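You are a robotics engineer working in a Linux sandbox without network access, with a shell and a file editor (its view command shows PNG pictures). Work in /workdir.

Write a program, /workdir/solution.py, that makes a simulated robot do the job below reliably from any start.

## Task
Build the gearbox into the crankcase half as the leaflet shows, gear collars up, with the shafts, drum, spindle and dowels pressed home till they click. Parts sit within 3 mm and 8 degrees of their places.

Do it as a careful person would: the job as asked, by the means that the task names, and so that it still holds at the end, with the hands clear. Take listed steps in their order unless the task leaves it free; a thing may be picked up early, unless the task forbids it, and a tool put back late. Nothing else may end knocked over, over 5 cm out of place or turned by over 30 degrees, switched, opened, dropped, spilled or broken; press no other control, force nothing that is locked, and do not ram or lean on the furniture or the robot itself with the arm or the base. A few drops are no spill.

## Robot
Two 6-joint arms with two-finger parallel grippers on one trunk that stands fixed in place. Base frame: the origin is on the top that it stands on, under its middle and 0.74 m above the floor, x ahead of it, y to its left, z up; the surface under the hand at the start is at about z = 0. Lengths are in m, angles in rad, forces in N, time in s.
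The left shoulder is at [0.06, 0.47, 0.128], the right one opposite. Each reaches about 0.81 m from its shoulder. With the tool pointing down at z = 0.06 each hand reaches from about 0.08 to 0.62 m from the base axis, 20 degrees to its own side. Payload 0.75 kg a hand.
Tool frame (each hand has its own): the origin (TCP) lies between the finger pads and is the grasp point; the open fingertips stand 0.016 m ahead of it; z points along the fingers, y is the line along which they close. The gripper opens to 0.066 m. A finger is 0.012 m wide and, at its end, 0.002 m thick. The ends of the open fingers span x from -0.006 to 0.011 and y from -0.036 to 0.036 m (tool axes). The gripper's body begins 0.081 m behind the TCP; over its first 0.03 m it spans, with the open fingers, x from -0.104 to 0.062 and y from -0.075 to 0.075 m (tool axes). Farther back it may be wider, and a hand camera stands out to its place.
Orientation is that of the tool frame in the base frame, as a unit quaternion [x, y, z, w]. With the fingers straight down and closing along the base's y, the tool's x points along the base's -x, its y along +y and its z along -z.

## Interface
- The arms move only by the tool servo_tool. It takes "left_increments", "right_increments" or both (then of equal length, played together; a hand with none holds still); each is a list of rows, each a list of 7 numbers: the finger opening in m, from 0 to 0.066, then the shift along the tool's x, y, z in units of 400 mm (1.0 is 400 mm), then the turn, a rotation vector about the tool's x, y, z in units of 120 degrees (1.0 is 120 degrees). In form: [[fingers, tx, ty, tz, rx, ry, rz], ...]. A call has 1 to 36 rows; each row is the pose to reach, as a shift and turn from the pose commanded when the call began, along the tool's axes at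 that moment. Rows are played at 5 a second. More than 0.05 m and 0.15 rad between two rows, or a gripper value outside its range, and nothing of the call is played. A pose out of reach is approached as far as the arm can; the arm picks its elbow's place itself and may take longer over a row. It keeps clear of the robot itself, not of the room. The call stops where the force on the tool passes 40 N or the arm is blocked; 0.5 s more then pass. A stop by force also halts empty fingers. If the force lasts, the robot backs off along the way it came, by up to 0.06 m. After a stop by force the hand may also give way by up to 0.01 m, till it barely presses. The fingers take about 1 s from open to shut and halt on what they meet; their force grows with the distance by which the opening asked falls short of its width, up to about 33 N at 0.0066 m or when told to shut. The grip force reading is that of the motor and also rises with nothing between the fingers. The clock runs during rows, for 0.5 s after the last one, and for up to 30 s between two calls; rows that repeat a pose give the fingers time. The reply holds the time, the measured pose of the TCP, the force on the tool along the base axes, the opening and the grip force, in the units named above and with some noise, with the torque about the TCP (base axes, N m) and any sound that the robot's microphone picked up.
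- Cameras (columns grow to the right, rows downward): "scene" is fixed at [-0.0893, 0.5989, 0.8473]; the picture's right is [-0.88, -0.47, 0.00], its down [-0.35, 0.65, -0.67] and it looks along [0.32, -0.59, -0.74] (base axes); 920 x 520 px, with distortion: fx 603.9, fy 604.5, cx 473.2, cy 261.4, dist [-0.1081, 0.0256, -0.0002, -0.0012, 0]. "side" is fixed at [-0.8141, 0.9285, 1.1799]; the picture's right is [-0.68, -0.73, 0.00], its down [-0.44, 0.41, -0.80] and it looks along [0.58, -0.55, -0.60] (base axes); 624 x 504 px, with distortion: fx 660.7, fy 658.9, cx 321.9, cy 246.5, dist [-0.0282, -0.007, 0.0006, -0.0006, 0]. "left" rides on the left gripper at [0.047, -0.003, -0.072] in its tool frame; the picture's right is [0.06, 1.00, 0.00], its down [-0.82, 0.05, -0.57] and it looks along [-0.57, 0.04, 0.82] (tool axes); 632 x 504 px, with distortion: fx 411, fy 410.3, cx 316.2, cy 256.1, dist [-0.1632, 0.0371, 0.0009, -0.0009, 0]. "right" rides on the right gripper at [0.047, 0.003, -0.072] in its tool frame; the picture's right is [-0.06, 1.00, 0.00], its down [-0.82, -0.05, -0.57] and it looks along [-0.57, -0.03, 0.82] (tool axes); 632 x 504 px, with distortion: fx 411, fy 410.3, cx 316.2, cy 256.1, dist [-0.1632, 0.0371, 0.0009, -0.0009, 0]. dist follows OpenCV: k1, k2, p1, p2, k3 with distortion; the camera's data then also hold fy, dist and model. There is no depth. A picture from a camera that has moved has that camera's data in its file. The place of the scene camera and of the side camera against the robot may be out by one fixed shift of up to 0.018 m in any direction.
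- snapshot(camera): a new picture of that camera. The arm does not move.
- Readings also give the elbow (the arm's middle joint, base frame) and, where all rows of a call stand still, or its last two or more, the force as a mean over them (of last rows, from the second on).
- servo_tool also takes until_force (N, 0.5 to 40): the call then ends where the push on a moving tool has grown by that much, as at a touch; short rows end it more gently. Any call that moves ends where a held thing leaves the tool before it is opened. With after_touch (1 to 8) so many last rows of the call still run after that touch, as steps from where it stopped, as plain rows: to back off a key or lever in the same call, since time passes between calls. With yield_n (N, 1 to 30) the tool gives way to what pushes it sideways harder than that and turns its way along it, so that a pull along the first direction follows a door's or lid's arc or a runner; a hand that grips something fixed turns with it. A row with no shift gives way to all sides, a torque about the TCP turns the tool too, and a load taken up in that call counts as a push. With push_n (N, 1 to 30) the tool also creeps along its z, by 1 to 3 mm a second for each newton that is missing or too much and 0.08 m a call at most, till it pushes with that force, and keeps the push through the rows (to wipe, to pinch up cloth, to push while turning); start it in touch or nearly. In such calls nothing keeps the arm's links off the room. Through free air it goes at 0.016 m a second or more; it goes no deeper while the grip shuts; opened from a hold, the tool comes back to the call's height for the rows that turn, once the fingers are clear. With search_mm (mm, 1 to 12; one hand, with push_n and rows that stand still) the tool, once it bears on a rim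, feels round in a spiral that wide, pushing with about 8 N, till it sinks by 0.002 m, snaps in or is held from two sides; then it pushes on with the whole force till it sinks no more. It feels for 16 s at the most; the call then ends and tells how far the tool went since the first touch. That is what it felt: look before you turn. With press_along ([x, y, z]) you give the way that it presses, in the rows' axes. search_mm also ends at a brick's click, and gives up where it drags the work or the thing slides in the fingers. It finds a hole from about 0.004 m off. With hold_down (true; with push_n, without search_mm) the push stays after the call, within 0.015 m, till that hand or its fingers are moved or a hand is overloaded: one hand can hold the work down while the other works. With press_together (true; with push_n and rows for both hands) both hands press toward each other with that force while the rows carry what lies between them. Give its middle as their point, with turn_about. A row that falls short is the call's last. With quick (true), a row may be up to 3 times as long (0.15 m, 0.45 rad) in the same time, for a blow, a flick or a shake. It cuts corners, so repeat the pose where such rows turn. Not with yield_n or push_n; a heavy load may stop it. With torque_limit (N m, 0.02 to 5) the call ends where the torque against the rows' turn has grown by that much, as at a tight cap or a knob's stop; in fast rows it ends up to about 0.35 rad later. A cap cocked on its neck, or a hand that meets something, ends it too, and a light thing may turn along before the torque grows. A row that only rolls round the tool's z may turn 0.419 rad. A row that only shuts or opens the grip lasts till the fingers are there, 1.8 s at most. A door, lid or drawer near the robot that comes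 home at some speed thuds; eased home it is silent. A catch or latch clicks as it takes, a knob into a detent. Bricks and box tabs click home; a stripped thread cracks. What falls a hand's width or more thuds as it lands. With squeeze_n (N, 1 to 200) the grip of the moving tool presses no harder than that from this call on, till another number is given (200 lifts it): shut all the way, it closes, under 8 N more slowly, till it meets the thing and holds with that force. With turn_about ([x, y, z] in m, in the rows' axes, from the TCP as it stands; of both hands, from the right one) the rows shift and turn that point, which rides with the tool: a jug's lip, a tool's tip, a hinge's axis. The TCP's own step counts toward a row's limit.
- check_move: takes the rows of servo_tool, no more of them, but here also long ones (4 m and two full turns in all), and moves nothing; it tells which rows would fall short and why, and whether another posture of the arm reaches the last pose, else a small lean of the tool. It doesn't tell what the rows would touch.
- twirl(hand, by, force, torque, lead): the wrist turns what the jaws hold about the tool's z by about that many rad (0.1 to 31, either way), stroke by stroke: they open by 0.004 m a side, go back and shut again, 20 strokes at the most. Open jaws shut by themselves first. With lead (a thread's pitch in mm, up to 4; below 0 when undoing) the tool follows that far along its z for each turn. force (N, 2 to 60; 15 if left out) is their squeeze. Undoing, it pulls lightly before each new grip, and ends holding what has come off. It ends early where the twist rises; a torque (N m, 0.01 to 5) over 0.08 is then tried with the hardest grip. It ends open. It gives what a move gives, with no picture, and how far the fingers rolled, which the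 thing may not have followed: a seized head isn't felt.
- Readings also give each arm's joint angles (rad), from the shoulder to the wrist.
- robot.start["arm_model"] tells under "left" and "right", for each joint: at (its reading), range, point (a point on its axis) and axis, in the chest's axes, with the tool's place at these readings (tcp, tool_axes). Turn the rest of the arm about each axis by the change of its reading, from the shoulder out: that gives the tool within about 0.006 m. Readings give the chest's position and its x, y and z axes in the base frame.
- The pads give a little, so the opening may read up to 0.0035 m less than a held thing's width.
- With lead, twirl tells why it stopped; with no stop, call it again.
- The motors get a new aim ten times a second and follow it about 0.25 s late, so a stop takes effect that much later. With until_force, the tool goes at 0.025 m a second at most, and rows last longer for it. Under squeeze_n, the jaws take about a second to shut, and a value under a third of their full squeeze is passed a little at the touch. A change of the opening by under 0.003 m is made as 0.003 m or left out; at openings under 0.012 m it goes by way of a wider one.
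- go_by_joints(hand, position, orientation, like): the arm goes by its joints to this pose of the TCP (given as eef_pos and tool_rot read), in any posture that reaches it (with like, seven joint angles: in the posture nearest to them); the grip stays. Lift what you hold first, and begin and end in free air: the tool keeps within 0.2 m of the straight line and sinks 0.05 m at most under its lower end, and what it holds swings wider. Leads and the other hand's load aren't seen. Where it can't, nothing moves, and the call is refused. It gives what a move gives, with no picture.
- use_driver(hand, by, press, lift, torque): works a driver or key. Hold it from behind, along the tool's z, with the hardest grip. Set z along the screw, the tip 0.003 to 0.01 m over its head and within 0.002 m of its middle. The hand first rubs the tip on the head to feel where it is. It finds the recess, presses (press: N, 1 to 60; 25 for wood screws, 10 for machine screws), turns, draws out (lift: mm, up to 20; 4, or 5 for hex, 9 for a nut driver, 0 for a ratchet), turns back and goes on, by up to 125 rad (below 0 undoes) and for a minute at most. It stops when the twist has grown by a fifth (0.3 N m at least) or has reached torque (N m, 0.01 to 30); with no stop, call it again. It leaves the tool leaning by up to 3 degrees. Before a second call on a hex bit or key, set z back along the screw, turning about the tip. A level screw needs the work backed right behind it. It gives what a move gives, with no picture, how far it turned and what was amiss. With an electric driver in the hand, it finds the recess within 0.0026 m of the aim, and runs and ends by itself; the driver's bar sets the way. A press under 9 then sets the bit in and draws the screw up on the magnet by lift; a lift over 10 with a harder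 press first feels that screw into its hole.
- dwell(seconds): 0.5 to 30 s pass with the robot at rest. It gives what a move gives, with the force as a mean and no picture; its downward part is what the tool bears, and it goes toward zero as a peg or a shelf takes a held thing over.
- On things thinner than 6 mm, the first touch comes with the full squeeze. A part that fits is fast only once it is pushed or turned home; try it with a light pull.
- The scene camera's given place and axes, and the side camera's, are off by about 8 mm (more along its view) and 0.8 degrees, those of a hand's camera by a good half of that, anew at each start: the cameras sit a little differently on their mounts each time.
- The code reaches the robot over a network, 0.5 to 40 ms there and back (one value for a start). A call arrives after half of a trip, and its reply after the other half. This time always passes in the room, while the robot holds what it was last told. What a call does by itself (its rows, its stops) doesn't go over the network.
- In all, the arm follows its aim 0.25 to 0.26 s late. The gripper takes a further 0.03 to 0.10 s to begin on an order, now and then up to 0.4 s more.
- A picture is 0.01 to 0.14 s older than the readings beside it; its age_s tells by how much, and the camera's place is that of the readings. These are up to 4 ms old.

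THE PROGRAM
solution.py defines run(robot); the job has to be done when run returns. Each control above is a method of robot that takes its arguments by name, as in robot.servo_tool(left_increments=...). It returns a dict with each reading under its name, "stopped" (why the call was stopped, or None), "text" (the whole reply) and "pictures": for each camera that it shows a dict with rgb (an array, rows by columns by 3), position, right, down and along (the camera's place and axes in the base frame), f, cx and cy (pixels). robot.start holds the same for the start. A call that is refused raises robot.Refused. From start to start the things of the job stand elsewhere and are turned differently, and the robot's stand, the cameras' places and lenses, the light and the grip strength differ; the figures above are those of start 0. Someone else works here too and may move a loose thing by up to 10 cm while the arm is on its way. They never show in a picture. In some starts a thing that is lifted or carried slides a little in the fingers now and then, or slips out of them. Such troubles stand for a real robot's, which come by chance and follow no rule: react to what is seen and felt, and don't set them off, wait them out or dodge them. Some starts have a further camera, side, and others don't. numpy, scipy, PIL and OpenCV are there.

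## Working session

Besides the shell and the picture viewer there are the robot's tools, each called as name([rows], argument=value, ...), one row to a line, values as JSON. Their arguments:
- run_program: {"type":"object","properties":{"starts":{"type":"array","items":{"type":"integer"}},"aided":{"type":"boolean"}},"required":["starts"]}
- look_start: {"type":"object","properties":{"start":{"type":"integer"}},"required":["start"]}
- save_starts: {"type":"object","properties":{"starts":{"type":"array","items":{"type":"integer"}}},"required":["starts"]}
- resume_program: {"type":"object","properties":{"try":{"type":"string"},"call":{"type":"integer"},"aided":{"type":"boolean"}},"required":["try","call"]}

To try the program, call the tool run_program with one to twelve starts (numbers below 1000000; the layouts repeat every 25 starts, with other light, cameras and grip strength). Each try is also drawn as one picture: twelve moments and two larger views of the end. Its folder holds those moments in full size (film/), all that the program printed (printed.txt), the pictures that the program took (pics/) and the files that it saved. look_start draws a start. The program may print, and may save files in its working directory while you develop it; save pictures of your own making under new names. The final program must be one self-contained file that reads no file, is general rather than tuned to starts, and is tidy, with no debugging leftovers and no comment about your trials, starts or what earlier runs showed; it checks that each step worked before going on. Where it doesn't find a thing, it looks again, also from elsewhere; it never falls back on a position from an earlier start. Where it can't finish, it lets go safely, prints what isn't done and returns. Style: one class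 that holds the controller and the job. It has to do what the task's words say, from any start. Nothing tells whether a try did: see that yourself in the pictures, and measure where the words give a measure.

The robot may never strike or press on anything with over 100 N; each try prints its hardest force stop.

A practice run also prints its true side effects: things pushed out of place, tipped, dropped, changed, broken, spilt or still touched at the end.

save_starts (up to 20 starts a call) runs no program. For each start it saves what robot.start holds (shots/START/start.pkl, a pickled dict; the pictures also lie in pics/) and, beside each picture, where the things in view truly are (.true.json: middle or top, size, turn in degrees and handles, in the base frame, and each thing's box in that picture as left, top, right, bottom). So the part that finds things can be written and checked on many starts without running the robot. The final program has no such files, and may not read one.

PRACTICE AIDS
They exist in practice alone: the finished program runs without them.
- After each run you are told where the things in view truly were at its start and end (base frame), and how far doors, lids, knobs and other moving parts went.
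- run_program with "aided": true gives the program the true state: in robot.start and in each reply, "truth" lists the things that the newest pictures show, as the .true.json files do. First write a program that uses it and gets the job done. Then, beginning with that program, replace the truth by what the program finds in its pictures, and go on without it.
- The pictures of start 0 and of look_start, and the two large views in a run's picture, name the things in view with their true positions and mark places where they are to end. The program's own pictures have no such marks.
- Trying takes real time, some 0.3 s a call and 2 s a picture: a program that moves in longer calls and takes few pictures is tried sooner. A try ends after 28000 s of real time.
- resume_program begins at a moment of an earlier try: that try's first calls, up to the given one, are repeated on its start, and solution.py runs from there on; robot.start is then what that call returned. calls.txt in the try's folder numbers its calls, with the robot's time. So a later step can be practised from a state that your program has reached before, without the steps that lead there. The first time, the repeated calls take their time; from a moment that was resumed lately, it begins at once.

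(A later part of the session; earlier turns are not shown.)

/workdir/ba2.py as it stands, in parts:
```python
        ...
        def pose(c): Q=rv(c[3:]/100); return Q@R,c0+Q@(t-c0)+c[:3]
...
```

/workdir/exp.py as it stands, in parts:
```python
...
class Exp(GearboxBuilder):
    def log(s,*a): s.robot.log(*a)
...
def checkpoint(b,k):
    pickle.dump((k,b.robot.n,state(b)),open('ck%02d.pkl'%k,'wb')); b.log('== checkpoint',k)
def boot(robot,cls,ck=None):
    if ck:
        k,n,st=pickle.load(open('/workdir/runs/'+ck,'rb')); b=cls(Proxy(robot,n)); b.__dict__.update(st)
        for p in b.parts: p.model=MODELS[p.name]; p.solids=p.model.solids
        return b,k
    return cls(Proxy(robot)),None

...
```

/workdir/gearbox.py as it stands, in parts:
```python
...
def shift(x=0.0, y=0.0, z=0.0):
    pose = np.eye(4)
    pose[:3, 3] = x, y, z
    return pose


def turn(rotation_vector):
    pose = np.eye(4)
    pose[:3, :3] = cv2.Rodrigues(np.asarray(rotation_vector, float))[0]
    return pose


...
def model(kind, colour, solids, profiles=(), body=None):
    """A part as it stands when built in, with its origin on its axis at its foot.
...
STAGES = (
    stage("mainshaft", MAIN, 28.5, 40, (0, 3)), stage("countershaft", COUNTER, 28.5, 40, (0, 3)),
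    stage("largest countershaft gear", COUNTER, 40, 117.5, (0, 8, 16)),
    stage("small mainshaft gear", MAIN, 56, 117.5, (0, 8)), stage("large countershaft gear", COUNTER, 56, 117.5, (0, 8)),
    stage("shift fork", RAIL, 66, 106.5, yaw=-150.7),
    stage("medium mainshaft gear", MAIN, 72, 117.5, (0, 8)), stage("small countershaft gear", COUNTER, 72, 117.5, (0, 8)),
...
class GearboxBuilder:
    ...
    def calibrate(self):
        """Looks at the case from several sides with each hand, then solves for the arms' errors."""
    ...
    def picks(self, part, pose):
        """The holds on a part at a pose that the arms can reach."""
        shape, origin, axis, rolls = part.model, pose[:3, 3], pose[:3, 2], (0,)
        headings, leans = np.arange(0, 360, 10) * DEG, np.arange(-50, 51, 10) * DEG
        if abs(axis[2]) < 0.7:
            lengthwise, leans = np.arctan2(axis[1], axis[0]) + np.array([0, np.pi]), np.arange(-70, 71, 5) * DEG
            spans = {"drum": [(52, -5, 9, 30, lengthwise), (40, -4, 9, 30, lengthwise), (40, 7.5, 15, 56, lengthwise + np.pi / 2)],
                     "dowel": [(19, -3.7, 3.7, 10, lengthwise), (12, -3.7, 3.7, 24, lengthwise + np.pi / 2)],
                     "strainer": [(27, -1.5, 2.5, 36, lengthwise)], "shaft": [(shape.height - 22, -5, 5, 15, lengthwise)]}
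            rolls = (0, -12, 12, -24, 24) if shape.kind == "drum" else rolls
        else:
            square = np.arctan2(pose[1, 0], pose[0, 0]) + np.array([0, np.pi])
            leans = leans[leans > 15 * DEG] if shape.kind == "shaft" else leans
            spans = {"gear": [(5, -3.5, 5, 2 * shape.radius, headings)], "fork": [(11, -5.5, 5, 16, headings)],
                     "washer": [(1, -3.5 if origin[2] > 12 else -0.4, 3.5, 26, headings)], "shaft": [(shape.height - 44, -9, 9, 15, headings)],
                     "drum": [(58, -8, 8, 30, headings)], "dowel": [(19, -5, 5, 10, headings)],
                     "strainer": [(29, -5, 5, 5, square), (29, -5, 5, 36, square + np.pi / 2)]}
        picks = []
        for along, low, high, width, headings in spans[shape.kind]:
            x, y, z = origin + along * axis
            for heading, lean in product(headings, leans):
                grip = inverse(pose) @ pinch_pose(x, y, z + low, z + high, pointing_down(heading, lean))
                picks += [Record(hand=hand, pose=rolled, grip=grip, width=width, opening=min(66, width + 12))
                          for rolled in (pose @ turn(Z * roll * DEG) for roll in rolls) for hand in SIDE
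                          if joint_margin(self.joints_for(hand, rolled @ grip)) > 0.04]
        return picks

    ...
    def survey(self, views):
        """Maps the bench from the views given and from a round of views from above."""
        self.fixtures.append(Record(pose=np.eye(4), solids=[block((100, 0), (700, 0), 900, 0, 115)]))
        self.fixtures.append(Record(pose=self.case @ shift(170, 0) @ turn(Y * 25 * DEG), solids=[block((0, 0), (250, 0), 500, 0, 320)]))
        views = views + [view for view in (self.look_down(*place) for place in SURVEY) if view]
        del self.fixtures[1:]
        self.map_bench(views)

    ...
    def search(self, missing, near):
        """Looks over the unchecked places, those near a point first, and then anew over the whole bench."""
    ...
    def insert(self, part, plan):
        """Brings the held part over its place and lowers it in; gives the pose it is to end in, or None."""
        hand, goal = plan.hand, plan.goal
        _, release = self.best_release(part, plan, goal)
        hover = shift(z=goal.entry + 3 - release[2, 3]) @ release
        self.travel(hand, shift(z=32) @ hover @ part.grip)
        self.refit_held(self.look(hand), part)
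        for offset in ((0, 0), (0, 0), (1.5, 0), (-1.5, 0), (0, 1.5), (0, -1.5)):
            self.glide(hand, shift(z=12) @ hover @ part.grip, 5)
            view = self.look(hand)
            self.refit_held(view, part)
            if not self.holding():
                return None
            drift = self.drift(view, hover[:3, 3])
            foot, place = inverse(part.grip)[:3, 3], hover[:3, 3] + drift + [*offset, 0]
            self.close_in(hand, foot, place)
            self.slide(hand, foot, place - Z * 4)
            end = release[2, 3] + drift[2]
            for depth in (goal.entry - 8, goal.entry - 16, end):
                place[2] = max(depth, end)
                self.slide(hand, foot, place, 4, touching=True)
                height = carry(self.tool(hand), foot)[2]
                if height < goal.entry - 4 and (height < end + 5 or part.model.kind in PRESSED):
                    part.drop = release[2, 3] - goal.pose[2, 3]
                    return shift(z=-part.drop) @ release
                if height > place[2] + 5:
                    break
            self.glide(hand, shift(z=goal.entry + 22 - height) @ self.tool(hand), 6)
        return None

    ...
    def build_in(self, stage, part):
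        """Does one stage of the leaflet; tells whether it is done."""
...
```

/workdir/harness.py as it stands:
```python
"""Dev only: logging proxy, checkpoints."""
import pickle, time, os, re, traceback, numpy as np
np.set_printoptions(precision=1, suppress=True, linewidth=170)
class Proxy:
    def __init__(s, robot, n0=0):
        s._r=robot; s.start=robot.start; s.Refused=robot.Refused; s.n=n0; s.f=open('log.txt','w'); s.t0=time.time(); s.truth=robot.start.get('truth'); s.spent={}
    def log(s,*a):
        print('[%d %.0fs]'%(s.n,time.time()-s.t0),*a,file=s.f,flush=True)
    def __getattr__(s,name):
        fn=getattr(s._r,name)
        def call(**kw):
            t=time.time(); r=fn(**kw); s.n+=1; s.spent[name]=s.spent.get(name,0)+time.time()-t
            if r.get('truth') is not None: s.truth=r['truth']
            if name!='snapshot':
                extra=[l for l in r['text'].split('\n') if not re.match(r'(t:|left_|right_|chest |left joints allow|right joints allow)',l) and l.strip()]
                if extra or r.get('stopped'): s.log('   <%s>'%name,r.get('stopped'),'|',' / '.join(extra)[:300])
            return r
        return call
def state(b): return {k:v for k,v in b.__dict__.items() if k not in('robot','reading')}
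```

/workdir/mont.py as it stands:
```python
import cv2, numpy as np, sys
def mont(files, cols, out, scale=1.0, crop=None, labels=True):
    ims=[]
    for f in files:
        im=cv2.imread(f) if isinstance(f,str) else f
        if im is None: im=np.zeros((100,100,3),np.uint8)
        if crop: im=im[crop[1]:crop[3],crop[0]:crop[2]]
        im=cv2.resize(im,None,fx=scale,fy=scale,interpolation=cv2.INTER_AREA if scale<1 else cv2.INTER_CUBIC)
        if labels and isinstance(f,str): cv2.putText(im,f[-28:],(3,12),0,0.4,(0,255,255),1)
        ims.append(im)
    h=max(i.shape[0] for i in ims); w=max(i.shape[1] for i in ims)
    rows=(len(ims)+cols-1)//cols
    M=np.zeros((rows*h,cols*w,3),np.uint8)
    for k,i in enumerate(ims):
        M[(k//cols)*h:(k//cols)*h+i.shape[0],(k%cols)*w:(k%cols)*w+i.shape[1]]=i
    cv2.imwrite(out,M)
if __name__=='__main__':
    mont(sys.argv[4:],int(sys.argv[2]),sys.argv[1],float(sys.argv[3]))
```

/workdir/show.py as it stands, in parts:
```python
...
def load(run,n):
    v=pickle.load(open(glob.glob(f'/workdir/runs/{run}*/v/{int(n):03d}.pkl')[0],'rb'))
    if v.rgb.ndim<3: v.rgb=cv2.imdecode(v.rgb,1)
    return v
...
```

View /workdir/start0/pics/000_scene.png

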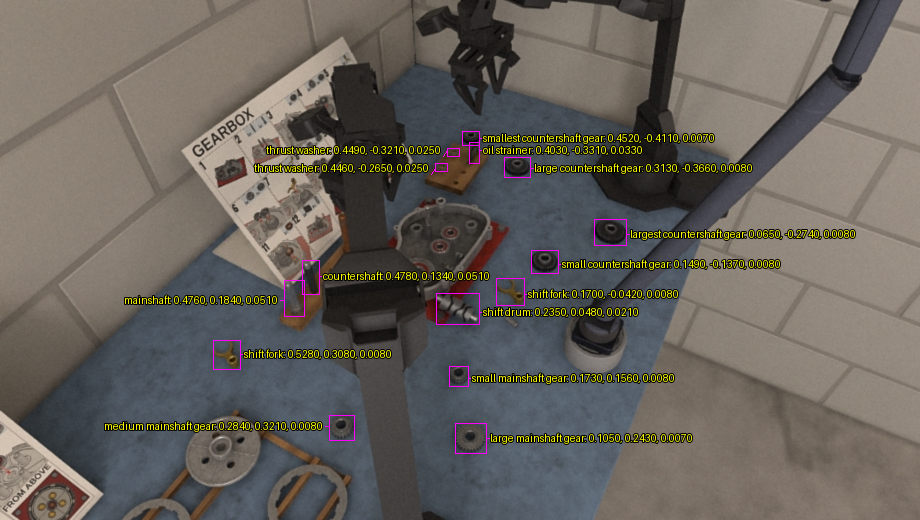

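```bash
cd /workdir; cut -c1-170 runs/028_start7/log.txt | head -70; ls tmp | tail -n +80; ls pics | head -30
```

```text
[792 3s] left (-80, 10)
[798 7s]    close_in 4 -> [ 0.2  0.6 -0.1]
[799 7s]    fingers 0 -> 8.6 tool moved [-0.1 -0.3  0.1]
[800 8s]    push [-50.1  71.9  45.3] F [ 1. -3.  9.]
[801 9s]    push [-50.2  71.8  45.3] F [-4.  4. 18.]
[802 9s]    push [-50.4  72.2  42.7] F [-3.  3. 22.]
[803 10s]    push [-50.7  72.4  41.8] F [ 1. -3. 23.]
[804 11s]    push [-50.5  72.4  40.7] F [ 2. -6. 31.]
[805 11s] gripped press False
[806 12s]    slide to z 47.6 miss [-0.2  0.1 -0.7] F [-1. -0. -2.]
[806 12s] 8.6
[807 12s]    slide to z 45.4 miss [-0.6 -0.1  1.1] F [ 2. -4.  2.]
[808 12s]    fingers 17 -> 16.6 tool moved [2.4 0.2 0.1]
[810 16s]    drift [ 0.5 -0.4 -0.1] 0.38
[810 16s]    seat moved [-0.1  0.   0. ] rot [-0.1  0.2  0. ] tilt 0.2 found 0.54  OK
[811 27s] plan case dowel [233.4  46.7   5. ] cost 10.8 right (151, -5) to [429.2 -95.6  44.9] 10s
[814 32s]    rest moved [-0.1 -0.1 -1. ] rot [ 0.1 -0.  -0.6] tilt 90.0 found 0.58  
[816 33s]    rest moved [-0.4  0.1 -0.9] rot [-0.1  0.   0.8] tilt 90.0 found 0.57  
[824 35s]    close_in 8 -> [ 0.2 -0.1  1.5]
[825 36s]    fingers 0 -> 8.6 tool moved [ 1.   2.  -0.1]
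[827 38s]    held moved [-0.2 -0.2 -1.5] rot [ -0.  -12.2  -0.1] tilt 78.0 found 0.35  w 8.6
[829 41s]    held moved [ 0.3 -1.  -3.2] rot [-0.   1.5  0. ] tilt 1.3 found 0.69  w 8.6
[831 43s]    held moved [ 0.4 -0.6 -0.9] rot [ 0.   0.7 -0.2] tilt 1.2 found 0.64  w 8.6
[831 45s]    drift [-0.8  1.4  1.3] 0.40
[834 47s]    close_in 3 -> [-0.1 -0.5 -0.1]
[835 47s]    slide to z 55.3 miss [ 1.  -0.1 -0.4] F [-6. -4.  2.]
[836 48s]    slide to z 50.2 miss [1.7 0.6 2.4] F [ 2. -0.  4.]
[837 48s]    slide to z 50.2 miss [1.6 0.7 2.5] F [ 2. -0.  4.]
[838 49s]    slide to z 50.2 miss [1.6 0.8 2.4] F [4. 0. 4.]
[841 51s]    held moved [ 0.1 -0.7 -1. ] rot [-0.   0.6  0.1] tilt 0.8 found 0.60  w 8.6
[841 53s]    drift [-0.8  1.3  1.1] 0.44
[845 55s]    close_in 4 -> [-0.1  0.1 -0.3]
[846 55s]    slide to z 55.1 miss [-0.6 -0.1  0.3] F [-4. -1.  3.]
[847 56s]    slide to z 50.0 miss [-1.1 -0.4  1.3] F [-9. -4.  6.]
[848 56s]    slide to z 50.0 miss [-1.1 -0.4  1.3] F [-9. -5.  6.]
[849 56s]    slide to z 50.0 miss [-1.1 -0.4  1.3] F [-11.  -5.   5.]
[852 59s]    held moved [ 0.1 -0.3  1.1] rot [-0.  -0.5  0.1] tilt 0.8 found 0.59  w 8.6
[852 60s]    drift [-0.9  1.4  1.2] 0.45
[854 62s]    close_in 2 -> [-0.1 -0.2  2.2]
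[855 63s]    slide to z 55.2 miss [-0.   0.4 -1.4] F [-6. -3.  2.]
[856 63s]    slide to z 50.1 miss [0.1 0.6 2.7] F [-8. -3.  3.]
[857 64s]    slide to z 50.1 miss [0.2 0.6 2.5] F [-2. -1.  4.]
[858 64s]    slide to z 50.1 miss [0.3 0.6 2.6] F [-2. -1.  4.]
[861 66s]    held moved [-0.1  0.9  0.4] rot [ 0.  -0.6 -0.1] tilt 0.9 found 0.55  w 8.6
[861 68s]    drift [-1.2  1.5  1.3] 0.43
[866 71s]    close_in 5 -> [ 0.3  0.2 -0.8]
[867 72s]    slide to z 55.3 miss [ 0.3 -0.1  0.6] F [-7. -2.  2.]
[868 72s]    slide to z 50.2 miss [0.9 0.1 2.7] F [ 2. -2.  4.]
[869 73s]    slide to z 50.2 miss [0.9 0.2 2.7] F [ 1. -2.  4.]
[870 73s]    slide to z 50.2 miss [0.9 0.2 2.7] F [ 1. -2.  4.]
[873 76s]    held moved [0.6 0.1 0.5] rot [-0.  -0.2 -0. ] tilt 0.7 found 0.58  w 8.6
[873 77s]    drift [-0.9  1.7  1.1] 0.44
[877 80s]    close_in 4 -> [ 0.   0.1 -0.6]
[878 80s]    slide to z 55.1 miss [ 0.8 -0.3  0.4] F [-2. -1.  2.]
[879 81s]    slide to z 50.0 miss [ 1.2 -0.2  3.6] F [ 2. -1.  5.]
[880 81s]    slide to z 50.0 miss [ 1.2 -0.1  3.7] F [ 4. -0.  5.]
[881 81s]    slide to z 50.0 miss [ 1.1 -0.1  3.6] F [ 4. -1.  5.]
[884 83s]    held moved [0.  0.4 0.9] rot [-0.  -0.6  0.1] tilt 0.7 found 0.64  w 8.6
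[884 85s]    drift [-1.   1.5  1. ] 0.43
[889 88s]    close_in 5 -> [ 0.4 -0.  -0.6]
[890 88s]    slide to z 55.0 miss [0.8 0.5 2.1] F [-0. -1.  3.]
[891 89s]    slide to z 50.0 miss [0.4 0.3 4.1] F [-2. -2.  5.]
[892 89s]    slide to z 50.0 miss [0.4 0.4 4. ] F [ 0. -2.  6.]
[893 90s]    slide to z 50.0 miss [0.3 0.4 4. ] F [ 1. -2.  5.]
[894 91s] False
l7_59.png
l7_60.png
l7_61.png
l7_62.png
l7_63.png
l7_64.png
l7_65.png
m.png
m1.png
m2.png
ortho.py
others.py
pl.py
pl2.py
pl3.py
quant.py
r2.py
rf.py
side.py
sight.pkl
st.py
sv.py
sweep.py
v7.pkl
v7.py
```

```bash
cd /workdir; grep -n "heard" runs/02[4-8]_start7/log.txt | cut -c1-200; grep -n -A45 "plan case dowel" runs/026_start7/log.txt | cut -c1-170 | head -90; cut -c1-170 runs/027_start7/log.txt | head -40
```

```text
runs/024_start7/log.txt:16:[140 25s]    <servo_tool> None | heard: snap
runs/024_start7/log.txt:40:[184 59s]    <servo_tool> None | heard: snap
runs/025_start7/log.txt:25:[603 38s]    <servo_tool> None | heard: snap
runs/025_start7/log.txt:47:[643 75s]    <servo_tool> None | heard: snap
82:[791 161s] plan case dowel [ 281.  -372.9    5. ] cost 13.2 right (91, 30) to [148.  -20.1   4.9] 10s
83-[793 166s]    rest moved [ 0.2  0.6 -0.4] rot [-1.4 -0.  -2.5] tilt 90.0 found 0.69  
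84-[795 167s]    rest moved [0.  0.  0.2] rot [0.1 0.  0.2] tilt 90.0 found 0.75  
85-[799 169s]    close_in 4 -> [ 0.4 -0.  -0.2]
86-[800 170s]    fingers 0 -> 22.7 tool moved [-0.5  0.5 -0.1]
87-[802 171s]    held moved [0.  0.1 0.2] rot [ 0.1  0.  -0.1] tilt 90.2 found 0.93  w 22.7
88-[804 174s]    held moved [ 0.   0.1 -0.2] rot [ 0.  -0.1 -0.1] tilt 90.1 found 0.93  w 22.7
89-[806 177s]    slide to z 5.4 miss [ 0.9 -0.3 -0.4] F [0. 1. 4.]
90-[807 178s]    fingers 31 -> 30.7 tool moved [-2.8 -0.2 -0. ]
91:[809 188s] plan case dowel [160.  -20.    4.9] cost 9.0 left (-179, 30) to [327.5  70.6  42.9] 9s
92-[813 195s]    rest moved [ 0.9 -1.5 -0.6] rot [ 0.5 -0.   0.8] tilt 90.0 found 0.47  
93-[815 196s]    rest moved [-0.9 -0.5 -0.1] rot [-0.4  0.  -0.7] tilt 90.0 found 0.49  
94-[819 198s]    close_in 4 -> [ 0.5  0.1 -0.3]
95-[820 199s]    fingers 0 -> 8.6 tool moved [-0.4  0.4  0.7]
96-[822 201s]    held moved [-0.8  0.7  1.2] rot [ 0.1 -4.   0. ] tilt 94.2 found 0.68  w 8.6
97-[825 207s]    held moved [ 0.1 -0.   0.1] rot [0.  0.3 0.1] tilt 0.4 found 0.67  w 8.6
98-[827 209s]    held moved [0.  0.1 0.1] rot [0.1 0.  0.1] tilt 0.3 found 0.61  w 8.6
99-[827 211s]    drift [ 0.8  0.2 -0.1] 0.34
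100-[831 214s]    close_in 4 -> [-0.3 -0.1 -0.7]
101-[832 214s]    slide to z 53.9 miss [ 0.2 -0.2  0.5] F [-5.  3.  2.]
102-[833 215s]    slide to z 48.9 miss [ 1.6 -1.8  3.1] F [ 0. -0.  4.]
103-[834 216s]    slide to z 48.9 miss [ 1.6 -1.8  3.1] F [-0.  0.  5.]
104-[835 216s]    slide to z 48.9 miss [ 1.6 -1.8  3.1] F [-1.  0.  5.]
105-[838 219s]    held moved [0.1 0.  0.2] rot [0.1 0.2 0.1] tilt 0.5 found 0.73  w 8.6
106-[838 221s]    drift [ 0.7  0.3 -0. ] 0.34
107-[845 225s]    close_in 7 -> [-0.1  0.5 -0.2]
108-[846 226s]    slide to z 54.0 miss [ 2.3 -0.4  2.7] F [1. 0. 3.]
109-[847 227s]    slide to z 48.9 miss [ 2.2 -0.7  3.4] F [0. 2. 6.]
110-[848 227s]    slide to z 48.9 miss [ 2.2 -0.7  3.4] F [1. 3. 6.]
111-[849 228s]    slide to z 48.9 miss [ 2.2 -0.8  3.3] F [1. 1. 5.]
112-[852 230s]    held moved [-0.  -0.   0.2] rot [0.1 0.4 0.1] tilt 0.3 found 0.67  w 8.6
113-[852 232s]    drift [ 0.8  0.2 -0. ] 0.34
114-[858 236s]    close_in 6 -> [-0.1  0.4 -0.2]
115-[859 236s]    slide to z 54.0 miss [-0.6  0.   1.7] F [ 1. -0.  3.]
116-[860 237s]    slide to z 48.9 miss [-0.7 -0.5  3.3] F [-4.  5.  6.]
117-[861 238s]    slide to z 48.9 miss [-0.5 -0.6  3.4] F [-4.  4.  6.]
118-[862 238s]    slide to z 48.9 miss [-0.5 -0.7  3.4] F [-5.  3.  5.]
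119-[865 241s]    held moved [0.1 0.2 0.2] rot [ 0.1 -0.2  0.1] tilt 0.4 found 0.66  w 8.6
120-[865 243s]    drift [ 1.   0.1 -0.1] 0.33
121-[873 247s]    close_in 8 -> [-1.2  0.5 -1.1]
122-[874 247s]    slide to z 53.9 miss [-0.6  0.6 -0.4] F [-5.  2.  2.]
123-[875 248s]    slide to z 48.8 miss [ 0.5 -0.7  2.4] F [-5.  3.  4.]
124-[876 248s]    slide to z 48.8 miss [ 1.  -1.1  2.2] F [-2.  1.  3.]
125-[877 249s]    slide to z 48.8 miss [ 1.  -1.1  2.1] F [-2.  1.  3.]
126-[878 249s]    fingers 17 -> 16.6 tool moved [-0.4 -0.1  0.3]
127-[880 252s]    drift [ 0.8  0.1 -0.1] 0.35
128-[880 253s]    seat moved [ 0.  -0.2  0.2] rot [ 0.  -0.3  0. ] tilt 0.3 found 0.37  OK
129-[883 259s]    drift [ 0.5 -0.   0. ] 0.64
130-[887 261s]    close_in 4 -> [-0.2 -0.4 -0.3]
131-[888 262s]    slide to z 67.0 miss [ 0.5 -0.   2.9] F [ 1. -2. 11.]
132-[889 262s]    push [-49.   72.   69.9] F [ 1. -3. 11.]
133-[890 263s]    push [-49.   72.1  69.9] F [ 1. -1. 22.]
134-[891 264s]    push [-49.3  72.7  69.7] F [-3.  4. 27.]
135-[892 265s]    push [-49.4  72.9  69.7] F [-2.  3. 33.]
136-[893 266s]    push [-49.5  72.5  69.7] F [-2.  2. 39.]
[795 7s]    drift [ 0.3 -0.3 -0.1] 0.37
[795 7s]    seat moved [-0.2 -0.1  0.6] rot [0.  0.4 0. ] tilt 0.4 found 0.58 truth-fit [-96.5 -22.2 -52.5] tilt 90 yaw -118 OK
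[795 7s] [('case dowel', [0.231, 0.048, 0.005], [0.01, 0.01, 0.024], 90)]
[797 12s]    drift [ 0.8 -0.5 -0.1] 0.32
[797 12s]    seat moved [-0.1 -0.2  0.6] rot [-0.1  0.2  0. ] tilt 0.3 found 0.47  OK
[797 12s] []
[800 19s]    drift [ 0.5 -0.2  0.1] 0.64
[805 21s]    close_in 5 -> [-0.3 -0.2  0.3]
[806 21s]    slide to z 69.0 miss [ 1.6 -2.5  2.7] F [ 1. -1.  2.]
[807 22s]    push [-48.4  70.2  70.2] F [-3.  4.  4.]
[808 23s]    push [-48.1  69.9  69.9] F [ 1. -1. 13.]
[809 23s]    push [-48.   69.8  69.9] F [-2.  4. 21.]
[810 24s]    push [-47.9  69.7  69.8] F [ 1. -1. 26.]
[811 25s]    push [-47.8  69.7  69.8] F [ 3. -2. 33.]
[813 26s] ight_gripper_force: 0.1
right_joint angles: [0.278, -0.429, 0.0, 1.918, 0.052, 1.651, 0.117]
right_elbow: [-0.008, -0.4889, 0.4261]
left joints allow a turn about the tool's z of: [5.585, -0.349]
chest position: [0.0001, 0.0002, 0.1281]
chest axes: [[1.0, 0.0, 0.0], [0.0, 1.0, 0.0], [0.0, 0.0, 1.0]]
[816 33s]    drift [ 0.6 -0.2 -0.1] 0.36
[816 33s]    seat moved [-0.2 -0.1  0.6] rot [ 0.   0.4 -0. ] tilt 0.4 found 0.55 truth-fit [-96.8 -22.3 -52.4] tilt 90 yaw -118 OK
[816 33s] [('case dowel', [0.231, 0.048, 0.005], [0.01, 0.01, 0.024], 90)]
[818 38s]    drift [ 0.8 -0.6  0.1] 0.33
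[818 38s]    seat moved [-0.1 -0.1  0.6] rot [-0.1  0.2  0. ] tilt 0.2 found 0.49  OK
[818 38s] []
```

```bash
cd /workdir; python - <<'E'
import json,glob
for n in range(30):
    seen={}
    for f in sorted(glob.glob('shots/%d/pics/*.true.json'%n)):
        d=json.load(open(f))
        for t in d['things']:
            if 'dowel' in t['name']:
                seen[tuple(t['centre'])]=(t['name'],t['size'],t['yaw'],t['tilt'])
        keys=[k for k in d if k not in('things','time_s')]
        if keys and n<2: print(f,keys,str([d[k] for k in keys])[:600])
    print(n,seen)
E
```

```text
0 {}
1 {}
2 {}
3 {}
4 {}
5 {}
6 {}
7 {}
8 {}
9 {}
10 {}
11 {}
12 {}
13 {}
14 {}
15 {}
16 {}
17 {}
18 {}
19 {}
20 {}
21 {}
22 {}
23 {}
24 {}
25 {}
26 {}
27 {}
28 {}
29 {}
```

View /workdir/runs/028_start7/film.png

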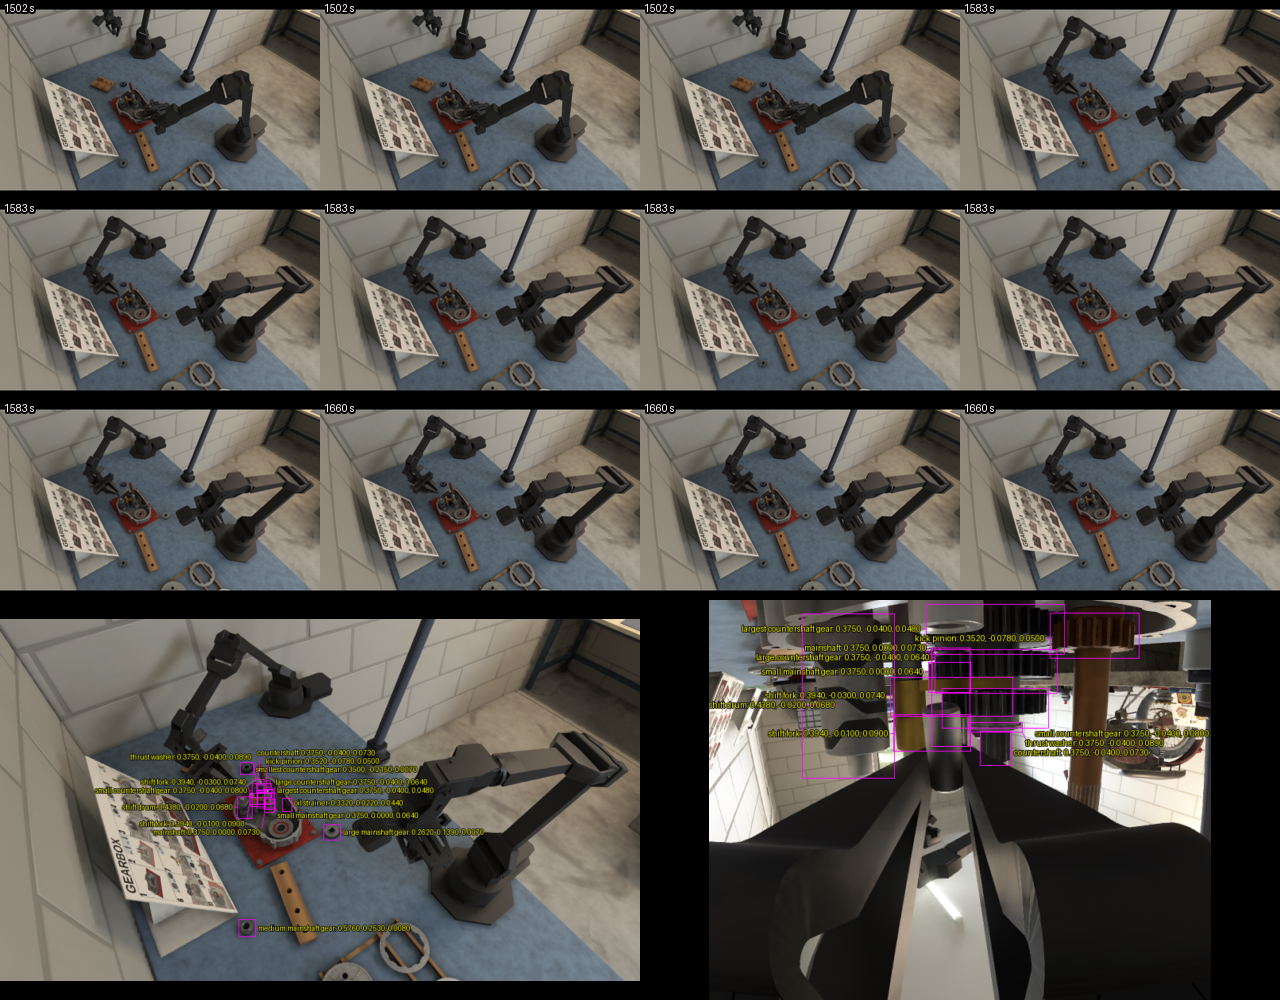

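```bash
cd /workdir; cat show.py; cat fits.py; ls runs/024_start7 runs/022_start0 runs/023_start3; cat runs/028_start7/printed.txt | head
```

```text
"""Dev: montage of saved views. usage: show.py run n n n..."""
import sys,glob,pickle
from gearbox import *
from mont import mont
def load(run,n):
    v=pickle.load(open(glob.glob(f'/workdir/runs/{run}*/v/{int(n):03d}.pkl')[0],'rb'))
    if v.rgb.ndim<3: v.rgb=cv2.imdecode(v.rgb,1)
    return v
def bright(v): return (255*(v.rgb[...,::-1]/255.)**.75).astype(np.uint8).copy()
def overlay(v,shape,poses,size=320,scale=1.5,text=''):
    pts=[project(v,carry(T,visible_edges(v,shape,T,1.)[0])) for T in poses]
    allp=np.concatenate(pts); c=(allp.min(0)+allp.max(0))/2 if len(allp) else np.array([316,200.])
    if len(allp): scale=min(4,size/(np.ptp(allp,axis=0).max()+30))
    M=np.array([[scale,0,size/2-c[0]*scale],[0,scale,size/2-c[1]*scale]]); im=cv2.warpAffine(bright(v),M,(size,size),flags=cv2.INTER_CUBIC)
    for p,col in zip(pts[::-1],((0,255,0),(0,0,255),(255,0,0))):
        for q in p*scale+M[:,2]: cv2.circle(im,tuple((q*16).round().astype(int)),8,col,-1,cv2.LINE_AA,4)
    cv2.putText(im,text,(3,14),0,.45,(0,255,255),1); return im
def prep(v): v.channels=colour_channels(v.rgb); return v
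if __name__=='__main__':
    ims=[]
    for n in sys.argv[2:]:
        v=load(sys.argv[1],n); im=bright(v); cv2.putText(im,f'{n} {v.tag}',(3,14),0,.5,(0,255,255),1); ims.append(im)
    mont(ims,3,'/workdir/tmp/m.png')
"""Dev: overlays of fits. usage: fits.py run n n n"""
import sys
from show import *
ims=[]
ns=sys.argv[2:] or sorted(int(f[-7:-4]) for f in glob.glob(f'/workdir/runs/{sys.argv[1]}*/v/*.pkl'))
for n in ns:
    v=prep(load(sys.argv[1],n)); ims.append(overlay(v,MODELS[v.name],[v.expect,v.fitted],size=400 if len(ns)<7 else 300,text=f'{n} {v.tag} {v.name}'))
mont(ims,3 if len(ns)<7 else 5,'/workdir/tmp/m.png')
runs/022_start0:
calls.txt
film
film.png
log.txt
moves.pkl
pics
printed.txt
solution.py
survey.pkl

runs/023_start3:
calls.txt
ck00.pkl
film
film.png
log.txt
moves.pkl
pics
printed.txt
solution.py
survey.pkl
v

runs/024_start7:
calls.txt
ck00.pkl
ck01.pkl
ck02.pkl
ck03.pkl
ck04.pkl
ck05.pkl
ck06.pkl
ck07.pkl
ck08.pkl
ck09.pkl
ck10.pkl
ck11.pkl
ck12.pkl
ck13.pkl
film
film.png
log.txt
pics
printed.txt
solution.py
v
```

```bash
cd /workdir; cp gearbox.py tmp/gearbox_v4.py
python - <<'E'
s=open('gearbox.py').read()
s=s.replace('"dowel": [(19, -3.7, 3.7, 10, lengthwise)','"dowel": [(21, -3.7, 3.7, 10, lengthwise)')
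s=s.replace("if height < goal.entry - 4 and","if height < goal.entry - 3 and")
open('gearbox.py','w').write(s)
E
cat > solution.py <<'E'
import sys; sys.path.insert(0,'/workdir')
from exp import *
class D(Exp):
    sign=1
    def plan(s,part,poses,goal):
        if part.model.kind=='dowel' and goal.entry is not None and len(poses)>1:
            poses=[p for p in poses if (p[:3,2]@part.up)>0]
        return super().plan(part,poses,goal)
    def lay_down(s,part,plan):
        before=plan.pose[:3,2]@part.up
        super().lay_down(part,plan); part.up=part.pose[:3,2]*np.sign(before)
def run(robot):
    v=(int(os.getcwd().split('start')[-1])//25)%4
    b,k=boot(robot,D)
    try:
        b.survey(b.calibrate()); b.log('case',b.case[:3,3])
        b.search(lambda: any(p.pose is None for p in b.parts[17:]),b.case[:3,3]*[1,1,0]); checkpoint(b,0)
        ps=sorted(b.parts[17:],key=lambda p:-p.pose[1,3])
        for p in ps:
            a=p.pose[:3,2]; p.up=a*np.sign(a@[1,.3,0])*(1 if v<2 else -1)
            if p.up@a<0: p.pose=p.pose@shift(z=24)@turn(X*np.pi); p.find.readings={p.name:(2,p.pose)}
        for i,p in enumerate(ps):
            hole=(i+v)%2
            b.log('DOWEL',i,p.pose[:3,3],'up',p.up,'hole',hole)
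            up=p.up; r=b.build_in(STAGES[17+hole],p); b.log('RESULT',r); print(i,up.round(2),hole,r,p.built)
            if b.held: break
    except Exception: b.log(traceback.format_exc())
E
```

```text
(no output)
```

run_program(starts=[7,32,57,82], aided=true)

```text
start 7: the program ran to its end; ended at 255 s after 147 calls; force stops 0; side effects: gear dowel0 is still touched; picture: runs/029_start7/film.png
truly, at the start (base frame, m): largest countershaft gear middle [0.228, -0.274, 0.008], turned -101.0 degrees; large countershaft gear middle [0.328, -0.31, 0.008], turned -46.0 degrees; small countershaft gear middle [0.211, -0.154, 0.008], turned -91.0 degrees; smallest countershaft gear middle [0.349, -0.214, 0.007], turned 118.0 degrees; small mainshaft gear middle [0.349, 0.237, 0.008], turned 74.0 degrees; medium mainshaft gear middle [0.595, 0.254, 0.008], turned 15.0 degrees; large mainshaft gear middle [0.262, 0.139, 0.007], turned -82.0 degrees; kick pinion middle [0.319, 0.343, 0.005], turned -36.0 degrees; shift fork middle [0.075, 0.166, 0.008], turned 20.0 degrees; shift fork middle [0.516, -0.056, 0.008], turned 15.0 degrees; thrust washer middle [0.47, -0.249, 0.025], turned -59.0 degrees; thrust washer middle [0.498, -0.297, 0.025], turned -59.0 degrees; oil strainer middle [0.463, -0.328, 0.033], turned -59.0 degrees; mainshaft middle [0.468, 0.335, 0.051], turned -100.0 degrees; countershaft middle [0.46, 0.286, 0.051], turned -100.0 degrees; shift drum middle [0.285, 0.26, 0.015], turned 55.0 degrees
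truly, at the end (base frame, m): largest countershaft gear middle [0.228, -0.274, 0.008], turned -101.0 degrees; large countershaft gear middle [0.328, -0.31, 0.008], turned -46.0 degrees; small countershaft gear middle [0.211, -0.154, 0.008], turned -91.0 degrees; smallest countershaft gear middle [0.349, -0.214, 0.007], turned 118.0 degrees; small mainshaft gear middle [0.349, 0.237, 0.008], turned 74.0 degrees; medium mainshaft gear middle [0.595, 0.254, 0.008], turned 15.0 degrees; large mainshaft gear middle [0.262, 0.139, 0.007], turned -82.0 degrees; kick pinion middle [0.319, 0.343, 0.005], turned -36.0 degrees; shift fork middle [0.075, 0.166, 0.008], turned 20.0 degrees; shift fork middle [0.516, -0.056, 0.008], turned 15.0 degrees; thrust washer middle [0.47, -0.249, 0.025], turned -59.0 degrees; thrust washer middle [0.498, -0.297, 0.025], turned -59.0 degrees; oil strainer middle [0.463, -0.328, 0.033], turned -59.0 degrees; mainshaft middle [0.468, 0.335, 0.051], turned -100.0 degrees; countershaft middle [0.46, 0.286, 0.051], turned -100.0 degrees; shift drum middle [0.285, 0.26, 0.015], turned 55.0 degrees
0 [ 0.9 -0.5 -0. ] 0 False False

start 32: the program ran to its end; ended at 236 s after 138 calls; force stops 0; side effects: gear dowel0 is still touched; picture: runs/029_start32/film.png
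truly, at the start (base frame, m): largest countershaft gear middle [0.228, -0.274, 0.008], turned -101.0 degrees; large countershaft gear middle [0.328, -0.31, 0.008], turned -46.0 degrees; small countershaft gear middle [0.211, -0.154, 0.008], turned -91.0 degrees; smallest countershaft gear middle [0.349, -0.214, 0.007], turned 118.0 degrees; small mainshaft gear middle [0.349, 0.237, 0.008], turned 74.0 degrees; medium mainshaft gear middle [0.595, 0.254, 0.008], turned 16.0 degrees; large mainshaft gear middle [0.262, 0.139, 0.007], turned -82.0 degrees; kick pinion middle [0.318, 0.343, 0.005], turned -36.0 degrees; shift fork middle [0.075, 0.166, 0.008], turned 20.0 degrees; shift fork middle [0.516, -0.056, 0.008], turned 15.0 degrees; thrust washer middle [0.47, -0.249, 0.025], turned -59.0 degrees; thrust washer middle [0.499, -0.297, 0.025], turned -59.0 degrees; oil strainer middle [0.463, -0.327, 0.033], turned -59.0 degrees; mainshaft middle [0.468, 0.335, 0.051], turned -100.0 degrees; countershaft middle [0.46, 0.286, 0.051], turned -100.0 degrees; shift drum middle [0.285, 0.26, 0.015], turned 55.0 degrees
truly, at the end (base frame, m): largest countershaft gear middle [0.228, -0.274, 0.008], turned -101.0 degrees; large countershaft gear middle [0.328, -0.31, 0.008], turned -46.0 degrees; small countershaft gear middle [0.211, -0.154, 0.008], turned -91.0 degrees; smallest countershaft gear middle [0.349, -0.214, 0.007], turned 118.0 degrees; small mainshaft gear middle [0.349, 0.237, 0.008], turned 74.0 degrees; medium mainshaft gear middle [0.595, 0.254, 0.008], turned 16.0 degrees; large mainshaft gear middle [0.262, 0.139, 0.007], turned -82.0 degrees; kick pinion middle [0.318, 0.343, 0.005], turned -36.0 degrees; shift fork middle [0.075, 0.166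, 0.008], turned 20.0 degrees; shift fork middle [0.516, -0.056, 0.008], turned 15.0 degrees; thrust washer middle [0.47, -0.249, 0.025], turned -59.0 degrees; thrust washer middle [0.499, -0.297, 0.025], turned -59.0 degrees; oil strainer middle [0.463, -0.327, 0.033], turned -59.0 degrees; mainshaft middle [0.468, 0.335, 0.051], turned -100.0 degrees; countershaft middle [0.46, 0.286, 0.051], turned -100.0 degrees; shift drum middle [0.285, 0.26, 0.015], turned 55.0 degrees
0 [ 0.9 -0.5 -0. ] 1 False False

start 57: the program ran to its end; ended at 246 s after 144 calls; force stops 0; side effects: gear dowel0 is still touched; picture: runs/029_start57/film.png
truly, at the start (base frame, m): largest countershaft gear middle [0.228, -0.274, 0.008], turned -101.0 degrees; large countershaft gear middle [0.328, -0.31, 0.008], turned -46.0 degrees; small countershaft gear middle [0.211, -0.154, 0.008], turned -91.0 degrees; smallest countershaft gear middle [0.349, -0.214, 0.007], turned 118.0 degrees; small mainshaft gear middle [0.349, 0.237, 0.008], turned 74.0 degrees; medium mainshaft gear middle [0.595, 0.254, 0.008], turned 15.0 degrees; large mainshaft gear middle [0.262, 0.139, 0.007], turned -82.0 degrees; kick pinion middle [0.319, 0.343, 0.005], turned -36.0 degrees; shift fork middle [0.075, 0.166, 0.008], turned 20.0 degrees; shift fork middle [0.516, -0.056, 0.008], turned 15.0 degrees; thrust washer middle [0.47, -0.249, 0.025], turned -59.0 degrees; thrust washer middle [0.498, -0.297, 0.025], turned -59.0 degrees; oil strainer middle [0.463, -0.328, 0.033], turned -59.0 degrees; mainshaft middle [0.468, 0.335, 0.051], turned -100.0 degrees; countershaft middle [0.46, 0.286, 0.051], turned -100.0 degrees; shift drum middle [0.285, 0.26, 0.015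], turned 55.0 degrees
truly, at the end (base frame, m): largest countershaft gear middle [0.228, -0.274, 0.008], turned -101.0 degrees; large countershaft gear middle [0.328, -0.31, 0.008], turned -46.0 degrees; small countershaft gear middle [0.211, -0.154, 0.008], turned -91.0 degrees; smallest countershaft gear middle [0.349, -0.214, 0.007], turned 118.0 degrees; small mainshaft gear middle [0.349, 0.237, 0.008], turned 74.0 degrees; medium mainshaft gear middle [0.595, 0.254, 0.008], turned 15.0 degrees; large mainshaft gear middle [0.262, 0.139, 0.007], turned -82.0 degrees; kick pinion middle [0.319, 0.343, 0.005], turned -36.0 degrees; shift fork middle [0.075, 0.166, 0.008], turned 20.0 degrees; shift fork middle [0.516, -0.056, 0.008], turned 15.0 degrees; thrust washer middle [0.47, -0.249, 0.025], turned -59.0 degrees; thrust washer middle [0.498, -0.297, 0.025], turned -59.0 degrees; oil strainer middle [0.463, -0.328, 0.033], turned -59.0 degrees; mainshaft middle [0.468, 0.335, 0.051], turned -100.0 degrees; countershaft middle [0.46, 0.286, 0.051], turned -100.0 degrees; shift drum middle [0.285, 0.26, 0.015], turned 55.0 degrees
0 [-0.9  0.5  0. ] 0 False False

start 82: the program ran to its end; ended at 269 s after 140 calls; force stops 0; side effects: none; picture: runs/029_start82/film.png
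truly, at the start (base frame, m): largest countershaft gear middle [0.228, -0.274, 0.008], turned -101.0 degrees; large countershaft gear middle [0.328, -0.31, 0.008], turned -46.0 degrees; small countershaft gear middle [0.211, -0.154, 0.008], turned -91.0 degrees; smallest countershaft gear middle [0.349, -0.214, 0.007], turned 118.0 degrees; small mainshaft gear middle [0.349, 0.237, 0.008], turned 74.0 degrees; medium mainshaft gear middle [0.595, 0.254, 0.008], turned 16.0 degrees; large mainshaft gear middle [0.262, 0.139, 0.007], turned -82.0 degrees; kick pinion middle [0.318, 0.343, 0.005], turned -36.0 degrees; shift fork middle [0.075, 0.166, 0.008], turned 20.0 degrees; shift fork middle [0.516, -0.056, 0.008], turned 15.0 degrees; thrust washer middle [0.47, -0.249, 0.025], turned -59.0 degrees; thrust washer middle [0.499, -0.297, 0.025], turned -59.0 degrees; oil strainer middle [0.463, -0.327, 0.033], turned -59.0 degrees; mainshaft middle [0.468, 0.335, 0.051], turned -100.0 degrees; countershaft middle [0.46, 0.286, 0.051], turned -100.0 degrees; shift drum middle [0.285, 0.26, 0.015], turned 55.0 degrees
truly, at the end (base frame, m): largest countershaft gear middle [0.228, -0.274, 0.008], turned -101.0 degrees; large countershaft gear middle [0.328, -0.31, 0.008], turned -46.0 degrees; small countershaft gear middle [0.211, -0.154, 0.008], turned -91.0 degrees; smallest countershaft gear middle [0.349, -0.214, 0.007], turned 118.0 degrees; small mainshaft gear middle [0.349, 0.237, 0.008], turned 74.0 degrees; medium mainshaft gear middle [0.595, 0.254, 0.008], turned 16.0 degrees; large mainshaft gear middle [0.262, 0.139, 0.007], turned -82.0 degrees; kick pinion middle [0.318, 0.343, 0.005], turned -36.0 degrees; shift fork middle [0.075, 0.166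, 0.008], turned 20.0 degrees; shift fork middle [0.516, -0.056, 0.008], turned 15.0 degrees; thrust washer middle [0.47, -0.249, 0.025], turned -59.0 degrees; thrust washer middle [0.499, -0.297, 0.025], turned -59.0 degrees; oil strainer middle [0.463, -0.327, 0.033], turned -59.0 degrees; mainshaft middle [0.468, 0.335, 0.051], turned -100.0 degrees; countershaft middle [0.46, 0.286, 0.051], turned -100.0 degrees; shift drum middle [0.285, 0.26, 0.015], turned 55.0 degrees
0 [-0.9  0.5  0. ] 1 False True
1 [-1. -0. -0.] 0 True True
```

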